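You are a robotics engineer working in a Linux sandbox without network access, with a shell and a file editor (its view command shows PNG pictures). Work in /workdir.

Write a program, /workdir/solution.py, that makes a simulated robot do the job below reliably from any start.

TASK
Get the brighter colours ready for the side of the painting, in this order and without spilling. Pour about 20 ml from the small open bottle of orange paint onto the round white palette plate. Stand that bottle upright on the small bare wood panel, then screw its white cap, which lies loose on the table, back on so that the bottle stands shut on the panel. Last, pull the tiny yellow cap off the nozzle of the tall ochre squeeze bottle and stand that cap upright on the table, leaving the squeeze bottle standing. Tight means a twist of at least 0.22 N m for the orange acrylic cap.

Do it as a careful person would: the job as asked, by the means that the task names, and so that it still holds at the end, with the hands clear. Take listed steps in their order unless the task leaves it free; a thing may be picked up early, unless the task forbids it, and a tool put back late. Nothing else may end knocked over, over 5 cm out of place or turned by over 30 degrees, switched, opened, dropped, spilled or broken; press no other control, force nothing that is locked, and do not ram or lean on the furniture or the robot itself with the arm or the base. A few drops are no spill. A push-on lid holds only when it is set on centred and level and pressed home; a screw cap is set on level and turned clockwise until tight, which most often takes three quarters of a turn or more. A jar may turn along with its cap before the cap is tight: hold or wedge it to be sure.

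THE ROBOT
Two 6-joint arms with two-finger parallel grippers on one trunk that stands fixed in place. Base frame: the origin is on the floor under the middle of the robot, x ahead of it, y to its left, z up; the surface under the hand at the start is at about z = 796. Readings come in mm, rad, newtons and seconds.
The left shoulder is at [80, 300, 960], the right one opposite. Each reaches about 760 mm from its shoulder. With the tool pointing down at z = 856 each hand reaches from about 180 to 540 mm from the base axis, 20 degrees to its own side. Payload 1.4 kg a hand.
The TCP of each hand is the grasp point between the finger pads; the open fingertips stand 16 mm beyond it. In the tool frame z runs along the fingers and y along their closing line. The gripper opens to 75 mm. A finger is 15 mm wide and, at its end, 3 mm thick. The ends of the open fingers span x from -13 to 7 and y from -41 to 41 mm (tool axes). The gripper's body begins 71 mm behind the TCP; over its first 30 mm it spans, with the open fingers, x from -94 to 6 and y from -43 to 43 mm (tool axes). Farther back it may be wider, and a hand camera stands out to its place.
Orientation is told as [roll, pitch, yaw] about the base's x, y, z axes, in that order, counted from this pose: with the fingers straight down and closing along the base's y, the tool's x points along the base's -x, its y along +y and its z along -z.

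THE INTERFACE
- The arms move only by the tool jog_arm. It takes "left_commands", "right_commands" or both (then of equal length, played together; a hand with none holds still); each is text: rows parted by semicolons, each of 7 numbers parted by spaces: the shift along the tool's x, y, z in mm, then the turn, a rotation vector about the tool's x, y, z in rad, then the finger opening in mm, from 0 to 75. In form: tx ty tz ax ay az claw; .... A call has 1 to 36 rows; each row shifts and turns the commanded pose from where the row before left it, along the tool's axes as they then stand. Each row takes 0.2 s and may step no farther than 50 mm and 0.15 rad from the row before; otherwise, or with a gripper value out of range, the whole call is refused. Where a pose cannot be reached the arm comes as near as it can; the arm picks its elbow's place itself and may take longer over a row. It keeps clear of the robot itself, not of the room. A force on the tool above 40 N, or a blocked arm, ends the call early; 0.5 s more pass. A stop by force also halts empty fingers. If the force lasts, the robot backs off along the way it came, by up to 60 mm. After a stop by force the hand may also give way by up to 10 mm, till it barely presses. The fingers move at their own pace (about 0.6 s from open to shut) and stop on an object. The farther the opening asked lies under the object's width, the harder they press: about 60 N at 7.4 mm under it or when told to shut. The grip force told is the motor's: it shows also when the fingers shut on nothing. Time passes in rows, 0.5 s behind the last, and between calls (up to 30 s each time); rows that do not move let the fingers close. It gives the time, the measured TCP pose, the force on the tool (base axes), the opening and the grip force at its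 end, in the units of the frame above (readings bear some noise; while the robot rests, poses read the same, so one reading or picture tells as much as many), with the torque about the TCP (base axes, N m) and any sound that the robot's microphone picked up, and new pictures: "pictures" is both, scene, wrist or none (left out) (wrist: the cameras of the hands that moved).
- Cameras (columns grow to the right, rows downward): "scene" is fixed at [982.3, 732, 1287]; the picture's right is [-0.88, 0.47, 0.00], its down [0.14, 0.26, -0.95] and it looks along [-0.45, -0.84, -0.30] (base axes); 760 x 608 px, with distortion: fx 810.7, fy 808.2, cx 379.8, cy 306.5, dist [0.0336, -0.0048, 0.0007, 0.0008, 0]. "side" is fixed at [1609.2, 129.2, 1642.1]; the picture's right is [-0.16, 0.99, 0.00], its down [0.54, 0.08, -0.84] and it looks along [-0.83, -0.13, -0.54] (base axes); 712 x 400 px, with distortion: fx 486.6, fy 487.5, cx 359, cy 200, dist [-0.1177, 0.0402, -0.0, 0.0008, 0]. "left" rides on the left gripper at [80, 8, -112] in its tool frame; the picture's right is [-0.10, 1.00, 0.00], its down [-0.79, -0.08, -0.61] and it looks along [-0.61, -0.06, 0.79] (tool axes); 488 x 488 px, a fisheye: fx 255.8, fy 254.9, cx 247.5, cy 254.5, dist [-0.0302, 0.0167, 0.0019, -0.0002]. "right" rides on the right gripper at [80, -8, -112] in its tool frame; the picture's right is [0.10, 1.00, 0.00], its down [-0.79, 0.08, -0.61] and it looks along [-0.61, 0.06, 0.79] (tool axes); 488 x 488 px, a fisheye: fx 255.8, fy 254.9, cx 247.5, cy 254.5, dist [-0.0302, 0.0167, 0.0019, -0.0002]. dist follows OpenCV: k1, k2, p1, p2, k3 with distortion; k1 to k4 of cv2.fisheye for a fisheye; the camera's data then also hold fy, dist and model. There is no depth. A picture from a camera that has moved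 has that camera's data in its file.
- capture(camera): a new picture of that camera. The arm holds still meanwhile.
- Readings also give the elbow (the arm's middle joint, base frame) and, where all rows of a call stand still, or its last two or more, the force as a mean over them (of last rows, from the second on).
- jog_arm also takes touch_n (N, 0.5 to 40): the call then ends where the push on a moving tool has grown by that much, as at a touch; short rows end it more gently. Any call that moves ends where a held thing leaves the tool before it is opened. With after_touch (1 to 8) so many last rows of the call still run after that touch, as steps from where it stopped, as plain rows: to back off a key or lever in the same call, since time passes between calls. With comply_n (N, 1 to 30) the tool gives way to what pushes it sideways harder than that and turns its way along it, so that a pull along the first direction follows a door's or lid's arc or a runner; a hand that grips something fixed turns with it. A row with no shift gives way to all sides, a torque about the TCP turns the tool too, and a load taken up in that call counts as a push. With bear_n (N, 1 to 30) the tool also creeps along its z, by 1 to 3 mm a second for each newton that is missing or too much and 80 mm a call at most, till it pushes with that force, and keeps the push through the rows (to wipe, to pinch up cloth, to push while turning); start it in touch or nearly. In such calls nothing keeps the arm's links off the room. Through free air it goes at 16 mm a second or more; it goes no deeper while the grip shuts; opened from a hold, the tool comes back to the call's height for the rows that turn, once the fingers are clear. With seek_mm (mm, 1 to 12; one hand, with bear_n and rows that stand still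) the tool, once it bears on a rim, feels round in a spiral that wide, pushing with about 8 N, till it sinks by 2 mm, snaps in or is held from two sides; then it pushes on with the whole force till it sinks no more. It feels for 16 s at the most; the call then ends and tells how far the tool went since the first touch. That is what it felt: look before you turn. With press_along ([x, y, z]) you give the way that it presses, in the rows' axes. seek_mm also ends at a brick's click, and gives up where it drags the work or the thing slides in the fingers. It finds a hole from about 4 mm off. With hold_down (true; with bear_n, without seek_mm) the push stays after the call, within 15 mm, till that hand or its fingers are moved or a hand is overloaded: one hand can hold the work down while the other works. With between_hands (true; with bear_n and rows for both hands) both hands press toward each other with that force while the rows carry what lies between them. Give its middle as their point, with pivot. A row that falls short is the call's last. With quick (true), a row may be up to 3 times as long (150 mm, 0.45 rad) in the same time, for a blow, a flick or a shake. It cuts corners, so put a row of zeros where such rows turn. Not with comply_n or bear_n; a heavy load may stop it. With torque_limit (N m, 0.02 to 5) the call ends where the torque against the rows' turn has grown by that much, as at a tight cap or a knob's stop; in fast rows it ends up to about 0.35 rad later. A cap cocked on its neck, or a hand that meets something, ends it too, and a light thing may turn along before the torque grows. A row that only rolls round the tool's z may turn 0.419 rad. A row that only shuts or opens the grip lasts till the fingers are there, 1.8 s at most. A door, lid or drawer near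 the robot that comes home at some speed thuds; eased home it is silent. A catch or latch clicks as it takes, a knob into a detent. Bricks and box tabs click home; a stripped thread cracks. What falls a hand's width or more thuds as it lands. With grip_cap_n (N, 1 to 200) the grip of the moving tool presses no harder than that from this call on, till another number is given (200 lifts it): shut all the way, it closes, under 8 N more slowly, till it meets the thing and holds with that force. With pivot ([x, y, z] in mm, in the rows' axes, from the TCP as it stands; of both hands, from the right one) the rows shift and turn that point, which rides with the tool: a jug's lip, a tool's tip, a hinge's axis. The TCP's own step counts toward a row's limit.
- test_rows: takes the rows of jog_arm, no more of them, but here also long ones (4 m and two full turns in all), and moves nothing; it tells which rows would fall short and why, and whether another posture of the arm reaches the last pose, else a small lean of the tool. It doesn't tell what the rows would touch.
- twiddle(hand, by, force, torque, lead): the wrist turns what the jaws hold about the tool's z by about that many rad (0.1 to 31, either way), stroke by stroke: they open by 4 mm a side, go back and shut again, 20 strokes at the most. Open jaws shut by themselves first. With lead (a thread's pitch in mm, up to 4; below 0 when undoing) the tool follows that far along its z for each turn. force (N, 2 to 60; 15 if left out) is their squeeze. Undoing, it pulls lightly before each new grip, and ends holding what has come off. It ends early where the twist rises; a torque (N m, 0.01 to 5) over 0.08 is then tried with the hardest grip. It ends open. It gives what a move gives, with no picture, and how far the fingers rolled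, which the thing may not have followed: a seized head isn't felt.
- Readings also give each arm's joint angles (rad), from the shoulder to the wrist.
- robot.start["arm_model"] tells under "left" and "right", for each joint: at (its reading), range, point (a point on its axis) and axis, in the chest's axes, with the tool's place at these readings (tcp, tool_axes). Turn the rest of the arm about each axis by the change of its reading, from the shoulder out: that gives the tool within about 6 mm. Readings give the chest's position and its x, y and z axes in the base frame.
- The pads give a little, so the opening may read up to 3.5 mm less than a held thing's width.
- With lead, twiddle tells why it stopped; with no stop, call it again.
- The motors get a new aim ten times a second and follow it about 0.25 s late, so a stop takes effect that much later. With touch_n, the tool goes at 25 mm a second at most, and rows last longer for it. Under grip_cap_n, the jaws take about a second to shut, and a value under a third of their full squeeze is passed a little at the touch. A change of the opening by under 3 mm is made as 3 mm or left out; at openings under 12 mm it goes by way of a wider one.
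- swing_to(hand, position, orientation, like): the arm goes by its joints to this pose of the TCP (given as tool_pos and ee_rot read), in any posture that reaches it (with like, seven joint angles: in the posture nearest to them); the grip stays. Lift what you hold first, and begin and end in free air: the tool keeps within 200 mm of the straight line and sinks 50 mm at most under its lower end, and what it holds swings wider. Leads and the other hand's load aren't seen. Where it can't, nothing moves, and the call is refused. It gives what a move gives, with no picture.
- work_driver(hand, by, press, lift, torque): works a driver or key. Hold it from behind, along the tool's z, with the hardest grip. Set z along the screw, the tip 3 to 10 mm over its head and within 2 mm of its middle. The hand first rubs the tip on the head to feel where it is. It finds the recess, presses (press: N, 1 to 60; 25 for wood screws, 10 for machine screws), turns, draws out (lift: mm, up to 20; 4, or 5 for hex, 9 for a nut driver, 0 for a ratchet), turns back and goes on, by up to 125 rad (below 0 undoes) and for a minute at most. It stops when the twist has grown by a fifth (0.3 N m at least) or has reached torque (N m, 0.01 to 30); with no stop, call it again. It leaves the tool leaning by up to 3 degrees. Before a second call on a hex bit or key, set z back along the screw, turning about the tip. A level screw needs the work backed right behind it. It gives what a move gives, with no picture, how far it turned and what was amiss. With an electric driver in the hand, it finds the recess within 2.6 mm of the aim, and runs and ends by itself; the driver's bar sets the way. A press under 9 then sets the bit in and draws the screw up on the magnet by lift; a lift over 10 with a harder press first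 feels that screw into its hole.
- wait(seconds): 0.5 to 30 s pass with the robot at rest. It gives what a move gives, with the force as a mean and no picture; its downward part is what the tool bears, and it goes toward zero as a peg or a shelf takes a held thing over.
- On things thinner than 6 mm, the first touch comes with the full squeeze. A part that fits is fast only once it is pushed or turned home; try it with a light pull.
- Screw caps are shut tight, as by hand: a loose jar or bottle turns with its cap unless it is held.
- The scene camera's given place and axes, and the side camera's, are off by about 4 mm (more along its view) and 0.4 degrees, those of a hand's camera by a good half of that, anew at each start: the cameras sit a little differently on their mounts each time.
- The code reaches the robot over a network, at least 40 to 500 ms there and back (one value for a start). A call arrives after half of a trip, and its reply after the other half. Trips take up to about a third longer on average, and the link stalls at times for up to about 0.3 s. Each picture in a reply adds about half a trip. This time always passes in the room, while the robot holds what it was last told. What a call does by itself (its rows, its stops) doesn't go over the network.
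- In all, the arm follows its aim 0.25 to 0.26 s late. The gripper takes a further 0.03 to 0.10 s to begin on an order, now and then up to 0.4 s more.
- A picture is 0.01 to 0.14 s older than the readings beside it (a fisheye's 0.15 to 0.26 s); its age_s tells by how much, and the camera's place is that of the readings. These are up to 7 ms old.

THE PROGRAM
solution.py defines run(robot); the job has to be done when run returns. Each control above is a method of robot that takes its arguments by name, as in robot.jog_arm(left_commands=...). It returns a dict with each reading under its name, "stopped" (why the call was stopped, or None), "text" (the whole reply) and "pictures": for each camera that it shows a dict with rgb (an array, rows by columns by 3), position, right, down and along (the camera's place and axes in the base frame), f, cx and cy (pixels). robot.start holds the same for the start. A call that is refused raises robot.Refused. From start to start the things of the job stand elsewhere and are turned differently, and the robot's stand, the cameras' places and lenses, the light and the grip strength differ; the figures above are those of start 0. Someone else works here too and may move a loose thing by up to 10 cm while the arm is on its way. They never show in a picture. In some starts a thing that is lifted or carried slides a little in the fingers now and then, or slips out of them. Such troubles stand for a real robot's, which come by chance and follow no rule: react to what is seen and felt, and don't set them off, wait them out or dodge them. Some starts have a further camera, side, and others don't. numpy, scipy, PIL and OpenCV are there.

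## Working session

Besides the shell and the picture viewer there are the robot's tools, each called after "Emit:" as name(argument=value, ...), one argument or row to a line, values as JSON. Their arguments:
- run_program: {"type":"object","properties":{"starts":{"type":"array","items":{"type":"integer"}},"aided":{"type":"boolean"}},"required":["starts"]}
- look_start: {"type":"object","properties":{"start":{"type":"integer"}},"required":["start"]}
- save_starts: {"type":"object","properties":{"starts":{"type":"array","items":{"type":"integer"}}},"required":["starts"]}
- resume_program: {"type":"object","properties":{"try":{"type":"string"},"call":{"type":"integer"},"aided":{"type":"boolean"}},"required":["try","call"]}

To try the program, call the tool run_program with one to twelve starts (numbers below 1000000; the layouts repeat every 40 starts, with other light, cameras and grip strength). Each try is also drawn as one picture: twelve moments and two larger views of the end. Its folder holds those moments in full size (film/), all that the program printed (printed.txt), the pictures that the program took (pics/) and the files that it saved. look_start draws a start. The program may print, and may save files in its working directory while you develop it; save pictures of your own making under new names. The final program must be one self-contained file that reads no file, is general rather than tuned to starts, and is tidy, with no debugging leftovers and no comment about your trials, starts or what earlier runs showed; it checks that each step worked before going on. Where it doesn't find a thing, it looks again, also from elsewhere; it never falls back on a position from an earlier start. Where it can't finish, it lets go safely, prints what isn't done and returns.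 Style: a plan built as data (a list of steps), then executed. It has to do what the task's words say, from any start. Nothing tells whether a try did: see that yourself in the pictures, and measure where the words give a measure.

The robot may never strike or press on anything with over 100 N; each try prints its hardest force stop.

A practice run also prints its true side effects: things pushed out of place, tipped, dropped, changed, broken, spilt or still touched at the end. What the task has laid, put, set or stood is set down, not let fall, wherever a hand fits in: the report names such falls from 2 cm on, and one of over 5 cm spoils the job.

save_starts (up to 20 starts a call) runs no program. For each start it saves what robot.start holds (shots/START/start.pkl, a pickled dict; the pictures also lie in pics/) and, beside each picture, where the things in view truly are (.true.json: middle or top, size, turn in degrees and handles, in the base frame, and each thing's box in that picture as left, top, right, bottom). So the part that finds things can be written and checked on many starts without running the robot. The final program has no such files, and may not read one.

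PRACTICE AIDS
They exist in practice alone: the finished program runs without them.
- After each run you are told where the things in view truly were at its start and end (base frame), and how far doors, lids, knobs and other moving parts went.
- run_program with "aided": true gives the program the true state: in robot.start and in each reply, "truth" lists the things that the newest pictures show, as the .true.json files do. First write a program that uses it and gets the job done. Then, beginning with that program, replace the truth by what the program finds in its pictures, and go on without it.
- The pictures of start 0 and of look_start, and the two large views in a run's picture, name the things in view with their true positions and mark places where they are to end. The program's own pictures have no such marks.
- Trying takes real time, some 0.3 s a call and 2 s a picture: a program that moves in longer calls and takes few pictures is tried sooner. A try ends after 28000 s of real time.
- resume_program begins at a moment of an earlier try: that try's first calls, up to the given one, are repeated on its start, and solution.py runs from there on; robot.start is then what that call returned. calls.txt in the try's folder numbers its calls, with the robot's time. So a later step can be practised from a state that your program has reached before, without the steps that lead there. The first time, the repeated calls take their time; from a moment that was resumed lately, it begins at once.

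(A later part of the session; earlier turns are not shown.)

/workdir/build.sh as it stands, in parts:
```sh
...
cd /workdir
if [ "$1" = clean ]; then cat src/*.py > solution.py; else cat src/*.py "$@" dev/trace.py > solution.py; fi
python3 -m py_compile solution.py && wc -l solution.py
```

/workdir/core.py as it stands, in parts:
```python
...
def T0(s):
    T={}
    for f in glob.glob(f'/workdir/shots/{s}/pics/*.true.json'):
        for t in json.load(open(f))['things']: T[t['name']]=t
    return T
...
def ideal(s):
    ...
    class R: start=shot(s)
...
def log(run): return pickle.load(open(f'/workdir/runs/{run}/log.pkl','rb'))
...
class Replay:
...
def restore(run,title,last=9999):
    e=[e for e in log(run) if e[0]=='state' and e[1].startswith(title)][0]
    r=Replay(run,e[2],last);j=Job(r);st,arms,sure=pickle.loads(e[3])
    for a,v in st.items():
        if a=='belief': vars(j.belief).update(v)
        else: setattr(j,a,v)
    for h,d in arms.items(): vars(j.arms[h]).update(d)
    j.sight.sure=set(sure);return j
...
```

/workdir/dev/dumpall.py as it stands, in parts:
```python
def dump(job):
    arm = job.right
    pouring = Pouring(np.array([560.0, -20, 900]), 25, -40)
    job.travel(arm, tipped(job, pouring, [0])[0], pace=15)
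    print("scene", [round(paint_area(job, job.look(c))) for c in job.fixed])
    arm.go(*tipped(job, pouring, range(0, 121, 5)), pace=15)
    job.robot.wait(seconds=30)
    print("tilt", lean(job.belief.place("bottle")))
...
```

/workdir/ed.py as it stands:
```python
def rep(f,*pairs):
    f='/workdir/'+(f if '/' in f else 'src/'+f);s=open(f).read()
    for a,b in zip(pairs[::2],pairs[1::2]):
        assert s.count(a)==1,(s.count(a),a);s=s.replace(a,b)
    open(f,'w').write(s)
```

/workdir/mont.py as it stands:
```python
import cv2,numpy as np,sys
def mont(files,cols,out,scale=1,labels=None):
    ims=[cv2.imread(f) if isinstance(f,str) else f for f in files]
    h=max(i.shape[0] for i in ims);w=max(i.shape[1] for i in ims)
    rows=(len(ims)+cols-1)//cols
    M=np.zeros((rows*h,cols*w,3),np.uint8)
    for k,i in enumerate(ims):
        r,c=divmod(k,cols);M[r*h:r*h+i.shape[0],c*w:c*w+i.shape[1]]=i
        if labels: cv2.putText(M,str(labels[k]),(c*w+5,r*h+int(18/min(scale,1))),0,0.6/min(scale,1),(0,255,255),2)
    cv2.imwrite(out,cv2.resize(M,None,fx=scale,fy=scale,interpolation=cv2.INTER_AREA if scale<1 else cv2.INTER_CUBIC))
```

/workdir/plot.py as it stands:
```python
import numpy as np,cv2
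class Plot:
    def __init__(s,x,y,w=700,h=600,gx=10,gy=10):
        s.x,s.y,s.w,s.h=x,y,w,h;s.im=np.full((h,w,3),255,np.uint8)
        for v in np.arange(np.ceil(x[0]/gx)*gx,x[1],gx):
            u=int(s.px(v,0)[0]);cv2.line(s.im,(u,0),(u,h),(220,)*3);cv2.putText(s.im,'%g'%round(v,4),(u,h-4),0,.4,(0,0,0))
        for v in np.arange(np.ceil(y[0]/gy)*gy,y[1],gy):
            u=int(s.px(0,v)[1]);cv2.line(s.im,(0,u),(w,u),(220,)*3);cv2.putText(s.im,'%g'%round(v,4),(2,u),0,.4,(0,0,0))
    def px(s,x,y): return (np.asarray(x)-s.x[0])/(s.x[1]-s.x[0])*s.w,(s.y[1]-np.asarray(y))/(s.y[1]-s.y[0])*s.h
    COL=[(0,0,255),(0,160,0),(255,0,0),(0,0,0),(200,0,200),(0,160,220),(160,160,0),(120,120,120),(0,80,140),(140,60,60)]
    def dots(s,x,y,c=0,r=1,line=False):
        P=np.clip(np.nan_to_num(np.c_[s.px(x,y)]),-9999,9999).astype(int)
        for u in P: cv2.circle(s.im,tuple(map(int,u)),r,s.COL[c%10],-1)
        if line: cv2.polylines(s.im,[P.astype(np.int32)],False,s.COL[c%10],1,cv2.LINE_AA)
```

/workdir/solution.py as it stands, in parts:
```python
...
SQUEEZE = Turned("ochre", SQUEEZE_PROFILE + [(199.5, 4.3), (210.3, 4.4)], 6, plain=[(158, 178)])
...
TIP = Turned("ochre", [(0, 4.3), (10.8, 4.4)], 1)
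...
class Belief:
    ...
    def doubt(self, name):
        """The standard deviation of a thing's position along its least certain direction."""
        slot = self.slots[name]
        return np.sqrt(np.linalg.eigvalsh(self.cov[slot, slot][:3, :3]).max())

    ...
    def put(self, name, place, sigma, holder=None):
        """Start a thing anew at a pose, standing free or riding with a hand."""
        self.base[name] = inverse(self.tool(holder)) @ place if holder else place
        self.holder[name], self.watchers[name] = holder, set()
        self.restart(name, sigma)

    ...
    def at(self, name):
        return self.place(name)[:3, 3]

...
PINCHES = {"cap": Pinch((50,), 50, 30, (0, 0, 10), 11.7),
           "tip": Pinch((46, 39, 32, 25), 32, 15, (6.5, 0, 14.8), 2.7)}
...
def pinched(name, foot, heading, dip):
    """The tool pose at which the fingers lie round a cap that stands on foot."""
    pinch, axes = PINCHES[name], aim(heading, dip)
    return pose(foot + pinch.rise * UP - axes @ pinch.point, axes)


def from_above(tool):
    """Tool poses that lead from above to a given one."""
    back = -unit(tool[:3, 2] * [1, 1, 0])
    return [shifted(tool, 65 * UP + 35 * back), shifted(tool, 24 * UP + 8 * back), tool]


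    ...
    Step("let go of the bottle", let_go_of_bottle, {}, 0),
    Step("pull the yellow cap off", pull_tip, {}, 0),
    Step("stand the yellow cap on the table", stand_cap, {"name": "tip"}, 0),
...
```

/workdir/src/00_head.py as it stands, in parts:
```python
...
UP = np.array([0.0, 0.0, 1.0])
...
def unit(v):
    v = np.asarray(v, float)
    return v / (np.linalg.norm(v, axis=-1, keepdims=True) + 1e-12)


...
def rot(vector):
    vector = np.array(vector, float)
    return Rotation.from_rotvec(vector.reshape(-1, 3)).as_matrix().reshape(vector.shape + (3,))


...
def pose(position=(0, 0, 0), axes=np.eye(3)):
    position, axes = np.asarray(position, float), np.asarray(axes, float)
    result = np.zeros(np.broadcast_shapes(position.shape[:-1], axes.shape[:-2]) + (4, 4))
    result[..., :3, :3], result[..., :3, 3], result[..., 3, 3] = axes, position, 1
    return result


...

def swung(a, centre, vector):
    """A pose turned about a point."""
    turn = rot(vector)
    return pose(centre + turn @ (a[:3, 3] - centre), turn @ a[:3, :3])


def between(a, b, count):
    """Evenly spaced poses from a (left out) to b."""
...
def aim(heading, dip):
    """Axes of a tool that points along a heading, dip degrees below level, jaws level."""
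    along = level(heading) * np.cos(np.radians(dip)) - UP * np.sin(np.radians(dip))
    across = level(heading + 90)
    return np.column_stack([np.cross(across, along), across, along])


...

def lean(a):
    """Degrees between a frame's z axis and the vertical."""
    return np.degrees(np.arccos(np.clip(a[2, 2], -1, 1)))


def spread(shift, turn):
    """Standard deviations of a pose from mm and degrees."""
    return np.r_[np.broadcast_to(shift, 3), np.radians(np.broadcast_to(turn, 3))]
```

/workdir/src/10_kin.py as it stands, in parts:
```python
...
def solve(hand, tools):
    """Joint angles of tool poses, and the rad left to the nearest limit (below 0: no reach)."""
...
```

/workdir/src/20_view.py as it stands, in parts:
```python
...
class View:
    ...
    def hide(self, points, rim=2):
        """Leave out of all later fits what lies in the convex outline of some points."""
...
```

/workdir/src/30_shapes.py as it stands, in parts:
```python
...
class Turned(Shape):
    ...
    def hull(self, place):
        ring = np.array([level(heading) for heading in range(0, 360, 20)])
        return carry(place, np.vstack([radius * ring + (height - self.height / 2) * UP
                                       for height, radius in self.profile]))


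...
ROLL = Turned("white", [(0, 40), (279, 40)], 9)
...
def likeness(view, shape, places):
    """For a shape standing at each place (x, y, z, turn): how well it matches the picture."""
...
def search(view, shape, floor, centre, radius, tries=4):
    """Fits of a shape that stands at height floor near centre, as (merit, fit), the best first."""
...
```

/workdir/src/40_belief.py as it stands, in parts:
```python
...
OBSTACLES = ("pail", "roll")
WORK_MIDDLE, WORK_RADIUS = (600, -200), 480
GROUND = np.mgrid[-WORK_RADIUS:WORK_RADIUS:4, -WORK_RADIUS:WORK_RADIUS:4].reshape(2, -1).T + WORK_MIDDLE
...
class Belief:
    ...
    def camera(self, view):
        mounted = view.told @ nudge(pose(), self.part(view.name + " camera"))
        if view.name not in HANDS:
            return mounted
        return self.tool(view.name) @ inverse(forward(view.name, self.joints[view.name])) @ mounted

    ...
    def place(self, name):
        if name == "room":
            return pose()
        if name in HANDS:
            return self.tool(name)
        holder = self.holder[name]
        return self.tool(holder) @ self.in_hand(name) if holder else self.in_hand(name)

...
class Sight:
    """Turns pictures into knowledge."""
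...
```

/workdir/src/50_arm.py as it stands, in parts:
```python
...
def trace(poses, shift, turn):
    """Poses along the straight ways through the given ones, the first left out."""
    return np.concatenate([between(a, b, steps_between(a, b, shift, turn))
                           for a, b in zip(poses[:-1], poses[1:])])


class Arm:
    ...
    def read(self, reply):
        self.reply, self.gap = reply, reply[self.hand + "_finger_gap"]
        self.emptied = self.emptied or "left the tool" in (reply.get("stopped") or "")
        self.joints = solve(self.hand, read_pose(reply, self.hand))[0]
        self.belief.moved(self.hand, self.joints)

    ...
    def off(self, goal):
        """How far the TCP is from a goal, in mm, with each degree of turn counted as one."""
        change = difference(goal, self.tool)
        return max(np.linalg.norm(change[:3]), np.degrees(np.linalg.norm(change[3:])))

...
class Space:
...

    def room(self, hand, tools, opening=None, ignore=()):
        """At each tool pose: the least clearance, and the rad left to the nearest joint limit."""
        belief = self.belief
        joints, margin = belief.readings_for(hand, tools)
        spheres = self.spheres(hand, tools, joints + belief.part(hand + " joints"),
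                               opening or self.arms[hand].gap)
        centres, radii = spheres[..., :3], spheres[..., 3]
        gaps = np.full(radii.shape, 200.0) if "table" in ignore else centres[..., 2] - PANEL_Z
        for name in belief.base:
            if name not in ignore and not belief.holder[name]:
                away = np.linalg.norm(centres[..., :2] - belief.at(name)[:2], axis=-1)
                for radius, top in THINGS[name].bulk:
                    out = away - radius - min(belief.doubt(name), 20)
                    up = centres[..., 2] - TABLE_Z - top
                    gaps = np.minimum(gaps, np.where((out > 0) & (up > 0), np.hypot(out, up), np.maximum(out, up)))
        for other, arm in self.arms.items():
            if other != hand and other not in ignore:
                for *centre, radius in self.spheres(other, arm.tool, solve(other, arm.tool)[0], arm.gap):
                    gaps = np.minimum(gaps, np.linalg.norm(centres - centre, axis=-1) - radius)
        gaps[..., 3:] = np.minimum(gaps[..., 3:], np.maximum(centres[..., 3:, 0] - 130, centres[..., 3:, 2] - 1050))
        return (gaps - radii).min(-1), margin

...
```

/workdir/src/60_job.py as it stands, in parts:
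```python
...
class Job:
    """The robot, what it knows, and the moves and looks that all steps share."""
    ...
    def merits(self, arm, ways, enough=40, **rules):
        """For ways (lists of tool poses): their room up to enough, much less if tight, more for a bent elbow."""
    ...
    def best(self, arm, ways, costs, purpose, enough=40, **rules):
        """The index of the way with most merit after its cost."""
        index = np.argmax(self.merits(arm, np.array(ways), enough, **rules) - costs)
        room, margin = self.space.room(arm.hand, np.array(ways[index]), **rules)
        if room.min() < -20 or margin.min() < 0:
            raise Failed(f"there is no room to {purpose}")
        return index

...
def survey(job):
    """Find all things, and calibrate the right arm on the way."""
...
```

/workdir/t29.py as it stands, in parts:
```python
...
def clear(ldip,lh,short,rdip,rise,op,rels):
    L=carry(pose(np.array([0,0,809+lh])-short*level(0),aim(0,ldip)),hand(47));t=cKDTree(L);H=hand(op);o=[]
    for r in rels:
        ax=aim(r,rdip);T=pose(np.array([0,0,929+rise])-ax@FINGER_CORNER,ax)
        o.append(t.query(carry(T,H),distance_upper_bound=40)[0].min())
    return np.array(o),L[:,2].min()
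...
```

```bash
cd /workdir && python3 -c "
from core import *
for s in (24,):
    for n,t in T0(s).items(): print(n,t.get('centre'),t.get('size'))
print()
for s in range(40):
    t=T0(s);q=np.array(t['yellow paint squeeze bottle']['centre'][:2]);r=np.array(t['paper towel roll']['centre'][:2]);print(s,q,r-q,round(np.linalg.norm(r-q)),end=' | ')
"; cat t54.py; cat t46.py; cat t48.py
```

```text
orange acrylic bottle [730.0, -95.0, 871.0] [48.0, 48.0, 133.0]
palette plate [598.0, -500.0, 816.0] [244.0, 240.0, 26.0]
bare wood panel [550.0, -218.0, 804.0] [127.0, 152.0, 9.0]
yellow paint squeeze bottle [488.0, -355.0, 903.0] [63.0, 63.0, 207.0]
orange acrylic cap [440.0, -200.0, 808.0] [30.0, 30.0, 16.0]
paper towel roll [387.0, -391.0, 939.0] [85.0, 80.0, 279.0]
roll's loose sheet [352.0, -389.0, 940.0] None
nozzle cap [488.0, -355.0, 1005.0] [10.0, 9.0, 11.0]
black flat brush [349.0, -522.0, 902.0] [300.0, 19.0, 14.0]
wide wash brush [345.0, -545.0, 901.0] [300.0, 34.0, 14.0]
water pail [402.0, -550.0, 856.0] [168.0, 172.0, 112.0]
pail's wire loop [407.0, -645.0, 898.0] None

0 [ 557. -169.] [  84. -194.] 211 | 1 [ 605. -262.] [  36. -101.] 107 | 2 [ 571. -282.] [  70. -131.] 149 | 3 [ 531. -369.] [110. -44.] 118 | 4 [ 573. -213.] [  68. -150.] 165 | 5 [ 631. -317.] [ 60. -96.] 113 | 6 [ 570. -361.] [  71. -102.] 124 | 7 [ 578. -268.] [ 63. -95.] 114 | 8 [ 605. -262.] [  36. -101.] 107 | 9 [ 655. -262.] [  36. -101.] 107 | 10 [ 607. -270.] [  84. -143.] 166 | 11 [ 605. -262.] [  36. -101.] 107 | 12 [ 634. -222.] [  57. -141.] 152 | 13 [ 521. -377.] [120. -36.] 125 | 14 [ 605. -262.] [  36. -101.] 107 | 15 [ 586. -398.] [105. -15.] 106 | 16 [ 610. -263.] [  81. -100.] 129 | 17 [ 612. -232.] [  79. -131.] 153 | 18 [ 573. -352.] [118. -11.] 119 | 19 [ 655. -262.] [  36. -101.]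 107 | 20 [ 574. -417.] [117.   4.] 117 | 21 [ 557. -304.] [ 84. -59.] 103 | 22 [ 587. -408.] [104.  -5.] 104 | 23 [ 575. -368.] [116.   5.] 116 | 24 [ 488. -355.] [-101.  -36.] 107 | 25 [ 569. -155.] [  72. -208.] 220 | 26 [ 580. -275.] [ 61. -88.] 107 | 27 [ 575. -319.] [ 66. -94.] 115 | 28 [ 539. -337.] [102. -26.] 105 | 29 [ 614. -259.] [  77. -154.] 172 | 30 [ 580. -365.] [111. -48.] 121 | 31 [ 575. -344.] [116. -19.] 118 | 32 [ 617. -217.] [  74. -146.] 164 | 33 [ 560. -289.] [  81. -174.] 192 | 34 [ 605. -312.] [  36. -101.] 107 | 35 [ 575. -257.] [  66. -156.] 169 | 36 [ 587. -344.] [104. -19.] 106 | 37 [ 620. -238.] [  71. -175.] 189 | 38 [ 579. -360.] [112. -53.] 124 | 39 [ 609. -253.] [  82. -160.] 180 | from core import *
R=sys.argv[1];C=calls(R);t=np.array(T0(24)['paper towel roll']['centre'])
tb=Sight.take_bearings;ims=[]
def tb2(s,view):
    tb(s,view);fs=search(view,ROLL,800,WORK_MIDDLE,WORK_RADIUS)
    print(view.name,[(round(m,2),(f.pose[:3,3]-t).round().tolist()) for m,f in fs if m>.8],'->',(s.belief.at('roll')-t).round() if 'roll' in s.belief.base else None,s.votes['roll'].max().round(2))
    im=bgr(view.rgb);draw(im,view,ROLL,pose(t));ims.append(cv2.resize(im[::-1,::-1] if view.name=='right' else im[100:500,100:500],(400,400)))
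Sight.take_bearings=tb2
j=Job(Replay(R,0,40))
try: survey(j)
except Stop: pass
ims+=[ims[0]*0]*(8-len(ims));cv2.imwrite('v/a.png',np.vstack([np.hstack(ims[:4]),np.hstack(ims[4:8])]))
"tip reach and tip stand over layouts"
from core import *
import multiprocessing as mp
def one(s):
    j=ideal(s);b=j.belief
    b.put('bottle',pose(b.at('panel')*[1,1,0]+(PANEL_Z+66.5)*UP),spread(2,1));spot=b.at('cap')*[1,1,0]+800*UP
    b.put('cap',pose(mouth(j)),spread(2,1))
    setarm(j,'left',j.left_home)
    pinch=PINCHES['tip'];rim=b.at('squeeze')+UP*(SQUEEZE.height/2-TIP.height)
    trials = [(heading, dip) for heading in range(-80, 101, 5) for dip in pinch.dips]
    costs = np.array([0.4 * (pinch.dips[0] - dip) for _, dip in trials])
    ways = np.array([from_above(pinched('tip', rim, *trial)) for trial in trials]);kw=dict(opening=32,ignore=('table','squeeze'))
    k=np.argmax(j.merits(j.right,ways,**kw)-costs);r,m=j.space.room('right',ways[k],**kw)
    hs=range(-80,101,10);W=np.array([from_above(pinched('tip',spot,h,45)) for h in hs]);kw=dict(opening=32,ignore=('table',));k2=np.argmax(j.merits(j.right,W,**kw));r2,m2=j.space.room('right',W[k2],**kw)
    return '%2d tip %s room %d m %.2f | stand h %d room %d m %.2f'%(s,trials[k],r.min(),m.min(),hs[k2],r2.min(),m2.min())
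with mp.Pool(2) as p:
    for x in p.imap(one,range(40)):
        print(x)
"replay survey"
from core import *
for R in sys.argv[1:]:
    j=Job(Replay(R,0,40));t=time.time()
    class RR(Replay):
        pass
    try: survey(j)
    except Stop as e: print('stop',e)
    print(R,(j.belief.at('roll')-T0(int(R.split('start')[1])%40)['paper towel roll']['centre']).round(),j.belief.doubt('roll').round(),(j.belief.at('pail')-j.belief.at('plate')).round(),j.sight.sure,'%.0fs'%(time.time()-t))
```

View /workdir/runs/025_start304/film.png

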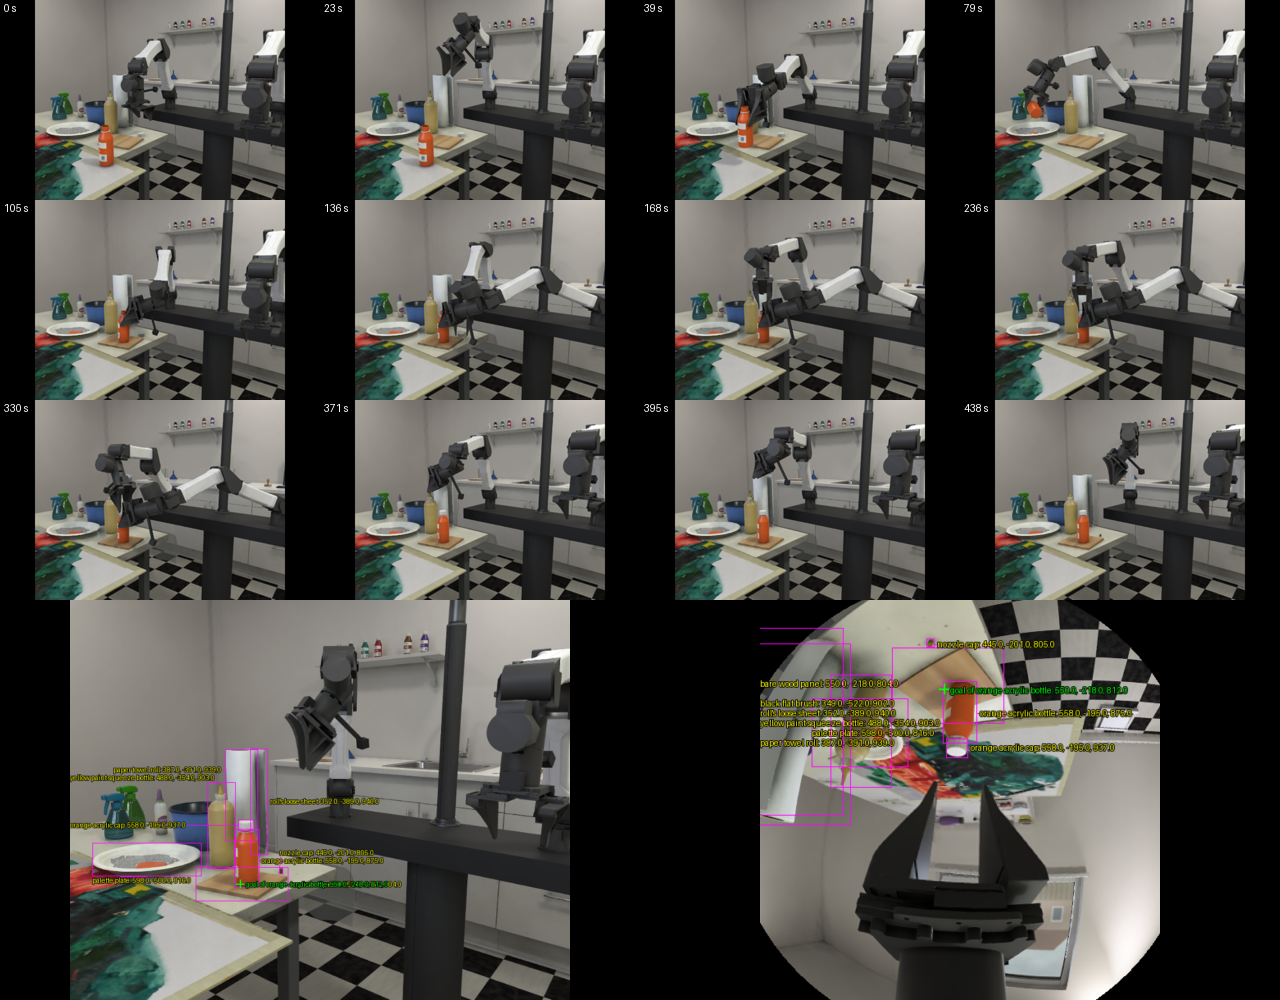

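```bash
cd /workdir && python3 t54.py 024_start224; echo;  python3 t54.py 025_start304; echo; python3 t54.py 025_start264; python3 - <<'E'
from core import *
j=ideal(24)
for p,h,d in [((470,-170,1080),-50,55),((450,-170,1060),-80,50),((480,-150,1060),-90,45),((500,-180,1060),-90,40),((520,-180,1050),-100,45),((450,-200,1100),-90,60),((480,-130,1050),-75,40),((450,-130,1040),-70,45)]:
    print(p,h,d,j.space.room('right',pose(p,aim(h,d))),np.degrees(solve('right',pose(p,aim(h,d)))[0]))
E
```

```text
scene [(np.float64(1.17), [-100.0, -125.0, -14.0]), (np.float64(1.15), [-44.0, -53.0, -4.0]), (np.float64(1.15), [-2.0, -0.0, 2.0]), (np.float64(1.12), [38.0, 66.0, 8.0])] -> [ -99. -125.    0.] 0.37
side [(np.float64(1.39), [-57.0, -29.0, -6.0]), (np.float64(1.29), [-28.0, -14.0, -6.0]), (np.float64(1.23), [-91.0, -47.0, 6.0]), (np.float64(0.92), [63.0, 144.0, 13.0])] -> [-15.  -9.   0.] 0.87
right [(np.float64(0.99), [63.0, -26.0, -2.0])] -> [-7. -5.  0.] 0.87
right [(np.float64(1.34), [-28.0, 15.0, 5.0]), (np.float64(0.97), [2.0, -2.0, -1.0]), (np.float64(0.86), [366.0, 375.0, 6.0]), (np.float64(0.84), [117.0, 104.0, 2.0])] -> [-11.  -5.   0.] 1.39
right [(np.float64(1.23), [102.0, -247.0, -14.0]), (np.float64(1.15), [31.0, 8.0, -4.0]), (np.float64(0.81), [107.0, -124.0, -7.0])] -> [-11.  -5.   0.] 1.4
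right [(np.float64(0.87), [139.0, 97.0, -5.0]), (np.float64(0.86), [165.0, 76.0, -9.0]), (np.float64(0.81), [270.0, 234.0, -3.0])] -> [-11.  -5.   0.] 1.4
scene [(np.float64(1.24), [-1.0, 19.0, -2.0]), (np.float64(1.14), [4.0, 7.0, 3.0]), (np.float64(1.12), [-44.0, -55.0, -7.0]), (np.float64(1.1), [89.0, 132.0, 17.0])] -> [-11.  -5.   0.] 1.78

scene [(np.float64(1.08), [-31.0, 4.0, 3.0]), (np.float64(1.05), [-36.0, -29.0, 2.0]), (np.float64(1.01), [-7.0, 2.0, 6.0]), (np.float64(0.98), [-78.0, -76.0, -2.0])] -> [-31.   3.   0.] 0.28
side [(np.float64(1.25), [-34.0, 3.0, -3.0]), (np.float64(1.11), [-79.0, 11.0, 2.0]), (np.float64(1.02), [58.0, -12.0, 3.0]), (np.float64(1.0), [-92.0, 14.0, 4.0])] -> [-31.   3.   0.] 0.73
right [(np.float64(0.93), [62.0, -28.0, 0.0]), (np.float64(0.91), [-27.0, 26.0, 23.0])] -> [-27.   3.   0.] 0.81
right [(np.float64(1.3), [93.0, -234.0, -7.0]), (np.float64(1.14), [25.0, 20.0, -2.0]), (np.float64(0.89), [-18.0, 179.0, 2.0])] -> [-27.   3.   0.] 0.81
right [(np.float64(0.85), [387.0, 245.0, -7.0])] -> [-27.   3.   0.] 0.81
right [] -> [-27.   3.   0.] 0.81
scene [(np.float64(1.23), [-1.0, -2.0, -0.0]), (np.float64(1.12), [0.0, -0.0, 0.0]), (np.float64(1.08), [-43.0, -48.0, -5.0]), (np.float64(0.9), [78.0, 77.0, 4.0])] -> [-7. -5.  0.] 1.18

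scene [(np.float64(1.27), [-22.0, -0.0, -3.0]), (np.float64(1.19), [-18.0, 0.0, -2.0]), (np.float64(1.15), [-88.0, -9.0, 17.0]), (np.float64(1.0), [235.0, 43.0, -2.0])] -> [-23.  -1.   0.] 0.47
side [(np.float64(1.06), [-100.0, -111.0, 5.0]), (np.float64(1.02), [-77.0, -86.0, 2.0]), (np.float64(0.94), [326.0, 183.0, 2.0]), (np.float64(0.81), [173.0, -46.0, 1.0])] -> [1. 3. 0.] 0.58
right [(np.float64(0.89), [-24.0, 26.0, 22.0]), (np.float64(0.85), [-103.0, 203.0, -7.0]), (np.float64(0.82), [-40.0, 138.0, -6.0])] -> [-11.  -1.   0.] 0.66
right [(np.float64(1.4), [104.0, -256.0, -2.0]), (np.float64(1.26), [93.0, -225.0, 0.0]), (np.float64(1.12), [38.0, -1.0, 1.0]), (np.float64(0.8), [100.0, -113.0, -1.0])] -> [29.  7.  0.] 0.79
right [(np.float64(1.0), [206.0, 47.0, -22.0]), (np.float64(0.89), [377.0, 242.0, -2.0])] -> [29.  7.  0.] 0.79
right [(np.float64(0.84), [696.0, 229.0, 5.0]), (np.float64(0.82), [154.0, 225.0, 5.0])] -> [29.  7.  0.] 0.79
scene [(np.float64(1.3), [106.0, 26.0, 9.0]), (np.float64(1.22), [-40.0, -6.0, -9.0]), (np.float64(1.11), [-88.0, -12.0, 16.0]), (np.float64(1.04), [-132.0, -18.0, 7.0])] -> [29. 11.  0.] 1.15
(470, -170, 1080) -50 55 (np.float64(74.32424281876388), np.float64(-0.37110563111125505)) [ 25.26  46.87  13.76 109.27 -33.69  72.19]
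(450, -170, 1060) -80 50 (np.float64(84.29865345404193), np.float64(-0.825591269416933)) [ 28.17  52.52  13.76 128.39 -37.64 113.2 ]
(480, -150, 1060) -90 45 (np.float64(93.43441186206235), np.float64(-1.3498094493689228)) [ 29.38  57.5   13.76 134.88 -38.04 128.53]
(500, -180, 1060) -90 40 (np.float64(102.15667157938145), np.float64(-1.403127346716835)) [ 26.47  58.85  13.76 135.36 -43.29 127.77]
(520, -180, 1050) -100 45 (np.float64(106.07244519006011), np.float64(-1.5900033282835109)) [ 23.36  60.34  13.76 134.7  -36.2  132.96]
(450, -200, 1100) -90 60 (np.float64(82.68573597487023), np.float64(-1.0297664482324793)) [ 20.4   47.33  13.76 130.29 -27.95 113.24]
(480, -130, 1050) -75 40 (np.float64(84.55331964129869), np.float64(-1.0897817567796764)) [ 33.97  58.15  13.76 129.27 -46.42 118.14]
(450, -130, 1040) -70 45 (np.float64(76.97962987557509), np.float64(-0.7130583069627352)) [ 34.88  55.54  13.76 125.1  -43.11 110.6 ]
```

View /workdir/v/a.png

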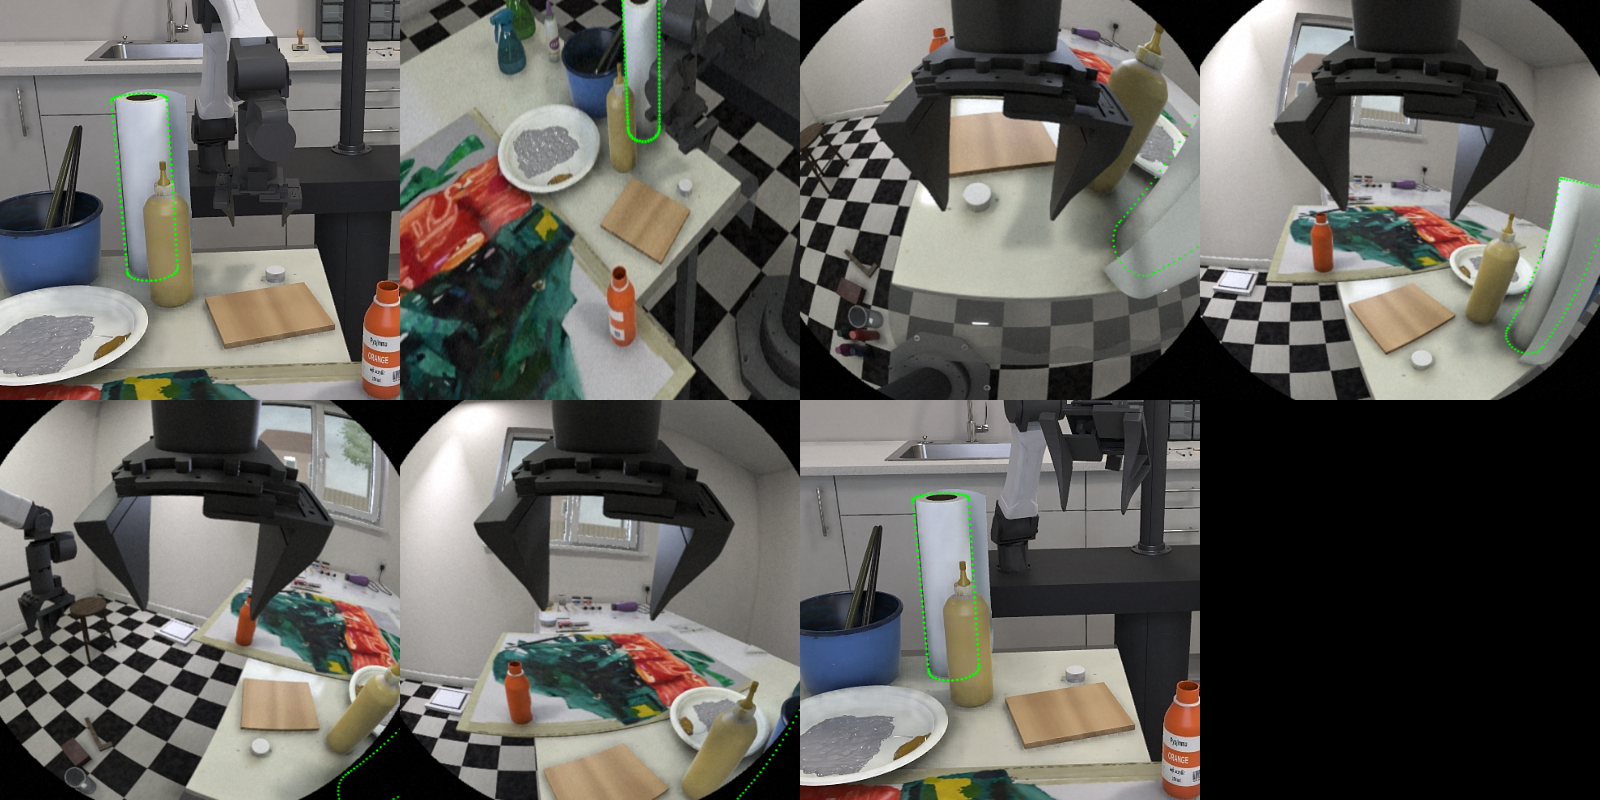

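```bash
cd /workdir && python3 - <<'E'
from ed import rep
rep('50_arm.py','''    def room(self, hand, tools, opening=None, ignore=()):
        """At each tool pose: the least clearance, and the rad left to the nearest joint limit."""''','''    def room(self, hand, tools, opening=None, ignore=(), wary=1):
        """At each tool pose: the least clearance, and the rad left to the nearest joint limit.

        Things count as wider by wary times the doubt about their places.
        """''','out = away - radius - min(belief.doubt(name), 20)','out = away - radius - wary * min(belief.doubt(name), 20)')
rep('60_job.py','room, margin = self.space.room(arm.hand, np.array(ways[index]), **rules)','room, margin = self.space.room(arm.hand, np.array(ways[index]), wary=-1, **rules)')
rep('00_head.py','''def lean(a):
    """Degrees between a frame's z axis and the vertical."""
    return np.degrees(np.arccos(np.clip(a[2, 2], -1, 1)))


''','','''def swung(a, centre, vector):
    """A pose turned about a point."""
    turn = rot(vector)
    return pose(centre + turn @ (a[:3, 3] - centre), turn @ a[:3, :3])


''','')
open('dev/trace.py','a').write("def lean(a): return np.degrees(np.arccos(np.clip(a[2,2],-1,1)))\n")
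open('core.py','a').write("def lean(a): return np.degrees(np.arccos(np.clip(a[2,2],-1,1)))\n")
E
./build.sh clean; python3 - <<'E'
import ast,re,collections
s=open('/workdir/solution.py').read();t=ast.parse(s)
names=set()
for n in ast.walk(t):
    if isinstance(n,(ast.FunctionDef,ast.ClassDef)): names.add(n.name)
    if isinstance(n,ast.Name) and isinstance(n.ctx,ast.Store): names.add(n.id)
    if isinstance(n,ast.Attribute) and isinstance(n.ctx,ast.Store): names.add(n.attr)
c=collections.Counter(re.findall(r'\w+',s))
print([n for n in names if c[n]<2]);print(max(len(l) for l in s.split('\n')))
E
python3 - <<'E'
import sys;sys.path.insert(0,'/workdir')
from core import *
j=restore('025_start264','pull the');b=j.belief
pinch=PINCHES['tip'];rim=b.at('squeeze')+UP*(SQUEEZE.height/2-TIP.height)
trials = [(heading, dip) for heading in range(-80, 101, 5) for dip in pinch.dips]
costs = np.array([0.4 * (pinch.dips[0] - dip) for _, dip in trials])
ways = np.array([from_above(pinched('tip', rim, *trial)) for trial in trials]);kw=dict(opening=32,ignore=('table','squeeze'))
k=np.argmax(j.merits(j.right,ways,**kw)-costs);print(trials[k],j.space.room('right',ways[k],**kw),j.space.room('right',ways[k],wary=-1,**kw))
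b.put('roll',pose([387,-391,939]),spread(.1,1));print(j.space.room('right',ways[k],**kw))
for h in range(-80,-20,10):
  print(h,[(d,int(j.space.room('right',np.array(from_above(pinched('tip',rim,h,d))),**kw)[0].min()),round(float(j.space.room('right',np.array(from_above(pinched('tip',rim,h,d))),**kw)[1].min()),2)) for d in (15,25,32,39,46,55)])
E
```

```text
1809 solution.py
[]
116
(20, 46) (array([-11.72, -26.51, -31.64]), array([0.62, 0.8 , 0.9 ])) (array([ -3.32,  -3.99, -15.21]), array([0.62, 0.8 , 0.9 ]))
(array([  3.67, -10.36, -18.36]), array([0.62, 0.8 , 0.9 ]))
-80 [(15, 21, -0.66), (25, 15, -0.45), (32, 10, -0.41), (39, 4, -0.43), (46, 0, -0.49), (55, -5, -0.52)]
-70 [(15, 12, 0.1), (25, 5, 0.1), (32, 1, 0.07), (39, -2, 0.02), (46, -5, -0.05), (55, -8, -0.17)]
-60 [(15, 0, 0.31), (25, -4, 0.49), (32, -7, 0.43), (39, -9, 0.31), (46, -10, 0.2), (55, -10, 0.05)]
-50 [(15, -10, 0.45), (25, -13, 0.6), (32, -15, 0.71), (39, -15, 0.55), (46, -14, 0.4), (55, -11, 0.22)]
-40 [(15, -22, 0.65), (25, -22, 0.77), (32, -22, 0.86), (39, -20, 0.72), (46, -16, 0.55), (55, -10, 0.34)]
-30 [(15, -32, 0.7), (25, -30, 0.89), (32, -27, 1.02), (39, -23, 0.84), (46, -17, 0.66), (55, -8, 0.43)]
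```

```bash
cd /workdir && python3 - <<'E'
from core import *
j=restore('025_start264','pull the');b=j.belief
rim=b.at('squeeze')+UP*(SQUEEZE.height/2-TIP.height);kw=dict(opening=32,ignore=('table','squeeze'))
for roll in (b.at('roll').copy(),[387,-391,939]):
  b.put('roll',pose(roll),spread(.1,1))
  for h in list(range(-75,-55,5))+list(range(-50,101,15)):
    print(h,[(d,int(j.space.room('right',np.array(from_above(pinched('tip',rim,h,d))),**kw)[0].min()),round(float(j.space.room('right',np.array(from_above(pinched('tip',rim,h,d))),**kw)[1].min()),2)) for d in (10,18,25,39,55,62,70,78)])
E
```

```text
-75 [(10, -8, -0.47), (18, -9, -0.23), (25, -13, -0.16), (39, -25, -0.17), (55, -27, -0.41), (62, -28, -0.46), (70, -28, -0.54), (78, -29, -0.61)]
-70 [(10, -10, 0.03), (18, -13, 0.11), (25, -17, 0.1), (39, -29, 0.02), (55, -28, -0.17), (62, -28, -0.38), (70, -28, -0.48), (78, -29, -0.58)]
-65 [(10, -14, 0.18), (18, -17, 0.33), (25, -21, 0.34), (39, -32, 0.17), (55, -28, -0.05), (62, -28, -0.19), (70, -27, -0.42), (78, -29, -0.55)]
-60 [(10, -19, 0.23), (18, -21, 0.36), (25, -26, 0.49), (39, -33, 0.31), (55, -29, 0.05), (62, -28, -0.09), (70, -27, -0.37), (78, -29, -0.52)]
-50 [(10, -27, 0.39), (18, -31, 0.5), (25, -36, 0.6), (39, -33, 0.55), (55, -29, 0.22), (62, -26, 0.06), (70, -27, -0.17), (78, -22, -0.47)]
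-35 [(10, -43, 0.65), (18, -47, 0.8), (25, -43, 0.87), (39, -36, 0.79), (55, -27, 0.39), (62, -26, 0.21), (70, -22, -0.03), (78, -17, -0.41)]
-20 [(10, -57, 0.55), (18, -49, 0.7), (25, -45, 0.84), (39, -36, 0.91), (55, -27, 0.49), (62, -25, 0.29), (70, -17, 0.04), (78, -13, -0.37)]
-5 [(10, -57, 0.53), (18, -49, 0.67), (25, -43, 0.81), (39, -33, 0.94), (55, -27, 0.51), (62, -18, 0.31), (70, -12, 0.06), (78, -13, -0.36)]
10 [(10, -57, 0.57), (18, -49, 0.72), (25, -43, 0.86), (39, -33, 0.88), (55, -19, 0.47), (62, -12, 0.28), (70, -12, 0.04), (78, -13, -0.37)]
25 [(10, -54, 0.57), (18, -49, 0.65), (25, -43, 0.73), (39, -33, 0.73), (55, -16, 0.35), (62, -12, 0.18), (70, -12, -0.04), (78, -13, -0.41)]
40 [(10, -57, 0.26), (18, -49, 0.38), (25, -43, 0.5), (39, -33, 0.45), (55, -25, 0.16), (62, -17, 0.02), (70, -12, -0.19), (78, -13, -0.47)]
55 [(10, -57, 0.04), (18, -56, 0.12), (25, -45, 0.11), (39, -35, 0.03), (55, -27, -0.13), (62, -23, -0.26), (70, -15, -0.44), (78, -13, -0.55)]
70 [(10, -61, -1.21), (18, -62, -0.96), (25, -43, -0.81), (39, -37, -0.65), (55, -27, -0.61), (62, -26, -0.61), (70, -20, -0.62), (78, -15, -0.64)]
85 [(10, -46, -1.76), (18, -45, -1.59), (25, -43, -1.44), (39, -34, -1.18), (55, -29, -0.96), (62, -26, -0.88), (70, -27, -0.8), (78, -21, -0.74)]
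100 [(10, -22, -2.18), (18, -21, -2.04), (25, -25, -1.9), (39, -33, -1.6), (55, -29, -1.27), (62, -28, -1.13), (70, -27, -0.98), (78, -29, -0.83)]
-75 [(10, 18, -0.47), (18, 15, -0.23), (25, 10, -0.16), (39, 1, -0.17), (55, -7, -0.41), (62, -9, -0.46), (70, -10, -0.54), (78, -8, -0.61)]
-70 [(10, 14, 0.03), (18, 10, 0.11), (25, 5, 0.1), (39, -2, 0.02), (55, -8, -0.17), (62, -9, -0.38), (70, -8, -0.48), (78, -6, -0.58)]
-65 [(10, 9, 0.18), (18, 4, 0.33), (25, 0, 0.34), (39, -6, 0.17), (55, -10, -0.05), (62, -9, -0.19), (70, -7, -0.42), (78, -3, -0.55)]
-60 [(10, 3, 0.23), (18, 0, 0.36), (25, -4, 0.49), (39, -9, 0.31), (55, -10, 0.05), (62, -9, -0.09), (70, -5, -0.37), (78, -1, -0.52)]
-50 [(10, -8, 0.39), (18, -11, 0.5), (25, -13, 0.6), (39, -15, 0.55), (55, -11, 0.22), (62, -7, 0.06), (70, -1, -0.17), (78, 4, -0.47)]
-35 [(10, -27, 0.65), (18, -27, 0.8), (25, -26, 0.87), (39, -21, 0.79), (55, -9, 0.39), (62, -3, 0.21), (70, 5, -0.03), (78, 8, -0.41)]
-20 [(10, -42, 0.55), (18, -39, 0.7), (25, -39, 0.84), (39, -23, 0.91), (55, -7, 0.49), (62, 0, 0.29), (70, 4, 0.04), (78, 5, -0.37)]
-5 [(10, -60, 0.53), (18, -49, 0.67), (25, -39, 0.81), (39, -22, 0.94), (55, -7, 0.51), (62, -9, 0.31), (70, 0, 0.06), (78, 5, -0.36)]
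10 [(10, -62, 0.57), (18, -49, 0.72), (25, -39, 0.86), (39, -22, 0.88), (55, -21, 0.47), (62, -17, 0.28), (70, 0, 0.04), (78, 8, -0.37)]
25 [(10, -61, 0.57), (18, -49, 0.65), (25, -39, 0.73), (39, -25, 0.73), (55, -25, 0.35), (62, -17, 0.18), (70, 0, -0.04), (78, 10, -0.41)]
40 [(10, -62, 0.26), (18, -49, 0.38), (25, -39, 0.5), (39, -22, 0.45), (55, -10, 0.16), (62, -16, 0.02), (70, 0, -0.19), (78, 6, -0.47)]
55 [(10, -57, 0.04), (18, -56, 0.12), (25, -43, 0.11), (39, -22, 0.03), (55, -7, -0.13), (62, 0, -0.26), (70, 3, -0.44), (78, 4, -0.55)]
70 [(10, -61, -1.21), (18, -62, -0.96), (25, -43, -0.81), (39, -23, -0.65), (55, -8, -0.61), (62, -1, -0.61), (70, 6, -0.62), (78, 7, -0.64)]
85 [(10, -46, -1.76), (18, -45, -1.59), (25, -43, -1.44), (39, -18, -1.18), (55, -11, -0.96), (62, -6, -0.88), (70, 0, -0.8), (78, 8, -0.74)]
100 [(10, -26, -2.18), (18, -11, -2.04), (25, -10, -1.9), (39, -9, -1.6), (55, -10, -1.27), (62, -9, -1.13), (70, -5, -0.98), (78, -1, -0.83)]
```

```bash
cd /workdir && cat > t57.py <<'E'
"collect roll fits of all survey views"
from core import *
import multiprocessing as mp
def one(R):
    out=[];tb=Sight.take_bearings
    def tb2(s,view):
        tb(s,view);out.append((view.name,view.eye.copy(),[(m,f.pose[:3,3],f.share,f.count) for m,f in search(view,ROLL,800,WORK_MIDDLE,WORK_RADIUS)]))
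    Sight.take_bearings=tb2
    j=Job(Replay(R,0,40))
    try: survey(j)
    except Stop: pass
    Sight.take_bearings=tb
    return R,out,np.array(T0(int(R.split('start')[1])%40)['paper towel roll']['centre'])
runs=[d.split('/')[-2] for d in sorted(glob.glob('/workdir/runs/02[245]_*/log.pkl'))]
with mp.Pool(2) as p: pickle.dump(p.map(one,runs,1),open('rolls2.pkl','wb'))
E
time timeout 560 python3 t57.py; cat > t58.py <<'E'
from core import *
D=pickle.load(open('rolls2.pkl','rb'))
def est(views,f,side):
    votes=np.zeros(len(GROUND))
    for name,eye,fits in views:
        if name=='side' and not side: continue
        own=0
        for m,p,sh,n in fits:
            if abs(p[2]-939.5)<30:
                d=(p-eye)[:2];along=unit(d);off=GROUND-p[:2];a,b=f(np.linalg.norm(d))
                own=np.maximum(own,max(m-.8,0)*np.exp(-((off@along/a)**2+(off@[-along[1],along[0]]/b)**2)/2))
        votes+=own
    return GROUND[votes.argmax()],votes.max()
for nm,f in dict(now=lambda d:(110,15),a=lambda d:(110,12+4000/d),b=lambda d:(110,8+5000/d),c=lambda d:(110,max(12,4500/d)),d=lambda d:(60+.05*d,max(12,4500/d))).items():
  for side in (1,0):
    e=[est(v,f,side) for R,v,t in D];err=np.array([np.linalg.norm(x[0]-t[:2]) for x,(R,v,t) in zip(e,D)])
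    print(nm,side,'mean %.1f'%err.mean(),np.sort(err)[-6:].round(),'L24',[(x[0]-t[:2]).tolist() for x,(R,v,t) in zip(e,D) if int(R.split('start')[1])%40==24])
E
python3 t58.py
```

```text
now 1 mean 8.2 [12. 14. 14. 24. 24. 31.] L24 [[-7.0, -1.0], [-11.0, -5.0], [29.0, 11.0], [-7.0, -5.0]]
now 0 mean 11.9 [19. 24. 33. 34. 35. 44.] L24 [[21.0, 39.0], [-11.0, -1.0], [33.0, 11.0], [21.0, 27.0]]
a 1 mean 8.0 [14. 14. 14. 17. 20. 24.] L24 [[-7.0, -1.0], [9.0, 7.0], [17.0, 3.0], [1.0, 3.0]]
a 0 mean 12.1 [24. 25. 31. 33. 35. 35.] L24 [[17.0, 31.0], [9.0, 23.0], [33.0, 11.0], [21.0, 23.0]]
b 1 mean 7.8 [13. 14. 14. 14. 20. 24.] L24 [[-7.0, -1.0], [9.0, 7.0], [13.0, 3.0], [-3.0, -1.0]]
b 0 mean 12.3 [24. 31. 32. 33. 35. 35.] L24 [[17.0, 31.0], [9.0, 31.0], [33.0, 11.0], [21.0, 23.0]]
c 1 mean 8.4 [12. 14. 16. 24. 24. 31.] L24 [[-7.0, -1.0], [-15.0, -5.0], [29.0, 11.0], [-3.0, -1.0]]
c 0 mean 12.8 [24. 33. 34. 34. 37. 44.] L24 [[21.0, 39.0], [13.0, 35.0], [33.0, 7.0], [21.0, 27.0]]
d 1 mean 8.4 [12. 14. 16. 24. 24. 30.] L24 [[-7.0, -1.0], [-15.0, -5.0], [29.0, 7.0], [-3.0, -1.0]]
d 0 mean 12.6 [24. 31. 33. 34. 37. 44.] L24 [[21.0, 39.0], [13.0, 35.0], [33.0, 7.0], [21.0, 23.0]]
real	2m19.395s
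user	4m28.161s
sys	0m4.327s
```

```bash
cd /workdir && cat > t59.py <<'E'
"joint likeness maps of the roll"
from core import *
import multiprocessing as mp
G=np.mgrid[-72:73:4,-72:73:4].reshape(2,-1).T
def one(R):
    views=[];tb=Sight.take_bearings
    Sight.take_bearings=lambda s,v:(views.append(v),s.sure.update(OBSTACLES),setattr(v,'pose',s.belief.camera(v)),setattr(v,'keep',v.pose.copy()))
    t=np.array(T0(int(R.split('start')[1])%40)['paper towel roll']['centre'])
    j=Job(Replay(R,0,40));j.belief.put('roll',pose(t),spread(10,1))
    try: survey(j)
    except Stop: pass
    out=[]
    for v in views:
        v.pose=v.keep if v.name=='right' else j.belief.camera(v)
        w=copy(v);w.clear=v.clear.copy()
        if np.linalg.norm(j.belief.at('squeeze')[:2]-v.eye[:2])<np.linalg.norm(t[:2]-v.eye[:2]): w.hide(SQUEEZE.hull(j.belief.place('squeeze')))
        out.append((v.name,likeness(w,ROLL,np.column_stack([G+t[:2],0*G[:,0]+939.5,0*G[:,0]]))))
    return R,out
runs=[d.split('/')[-2] for d in sorted(glob.glob('/workdir/runs/02[245]_*/log.pkl'))]
with mp.Pool(2) as p: D=p.map(one,runs,1)
pickle.dump(D,open('rolls3.pkl','wb'))
rows=[]
for R,o in D:
    a=sum(m for n,m in o);b=sum(m for n,m in o if n!='side')
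    print(R,int(R.split('start')[1])%40,'side' in [n for n,m in o],G[a.argmax()],G[b.argmax()])
    if int(R.split('start')[1])%40 in(24,28):
        ms=[m for n,m in o][:7];ms+=[0*a]*(7-len(ms))+[b/3]
        rows.append(np.hstack([np.pad(cv2.resize(np.clip(m.reshape(37,37)*300,0,255).astype(np.uint8),(148,148),interpolation=0),2,constant_values=255) for m in ms]))
cv2.imwrite('v/a.png',np.vstack(rows))
E
time timeout 560 python3 t59.py
```

```text
022_start104 24 True [-4  0] [ -4 -12]
022_start105 25 True [ 4 -4] [ 4 -4]
022_start110 30 True [-24 -20] [-24 -20]
022_start113 33 True [ 8 -4] [ 8 -4]
022_start116 36 True [8 0] [8 0]
022_start118 38 True [4 0] [8 0]
022_start142 22 True [-8  0] [-8  4]
022_start147 27 True [-20 -20] [-60 -72]
024_start202 2 True [ -8 -24] [ -8 -24]
024_start218 18 True [12 -8] [16 -8]
024_start220 20 True [ 4 -8] [ 4 -8]
024_start223 23 True [ 4 -4] [ 4 -4]
024_start224 24 True [0 0] [ 52 -20]
024_start226 26 True [4 0] [4 0]
024_start228 28 True [-8  0] [ 4 -8]
024_start229 29 True [ 8 -8] [ 4 -4]
024_start231 31 True [ 4 -4] [ 0 -4]
024_start234 34 True [ -8 -24] [ -8 -24]
024_start235 35 True [ 16 -12] [ 16 -12]
024_start239 39 True [12 -4] [12 -4]
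025_start241 1 True [0 8] [-4  8]
025_start242 2 True [-16 -20] [4 4]
025_start243 3 True [-16 -20] [ 0 -4]
025_start246 6 True [ -8 -24] [12  0]
025_start247 7 True [12  0] [12  0]
025_start252 12 True [-20 -16] [-12  -4]
025_start255 15 True [-16 -16] [-40 -60]
025_start264 24 True [40  8] [-52  -4]
025_start268 28 True [-4 -8] [-4 -8]
025_start276 36 True [ 8 -8] [ 8 -8]
025_start304 24 True [-8 -4] [-8 -8]
real	1m44.529s
user	3m17.728s
sys	0m4.373s
```

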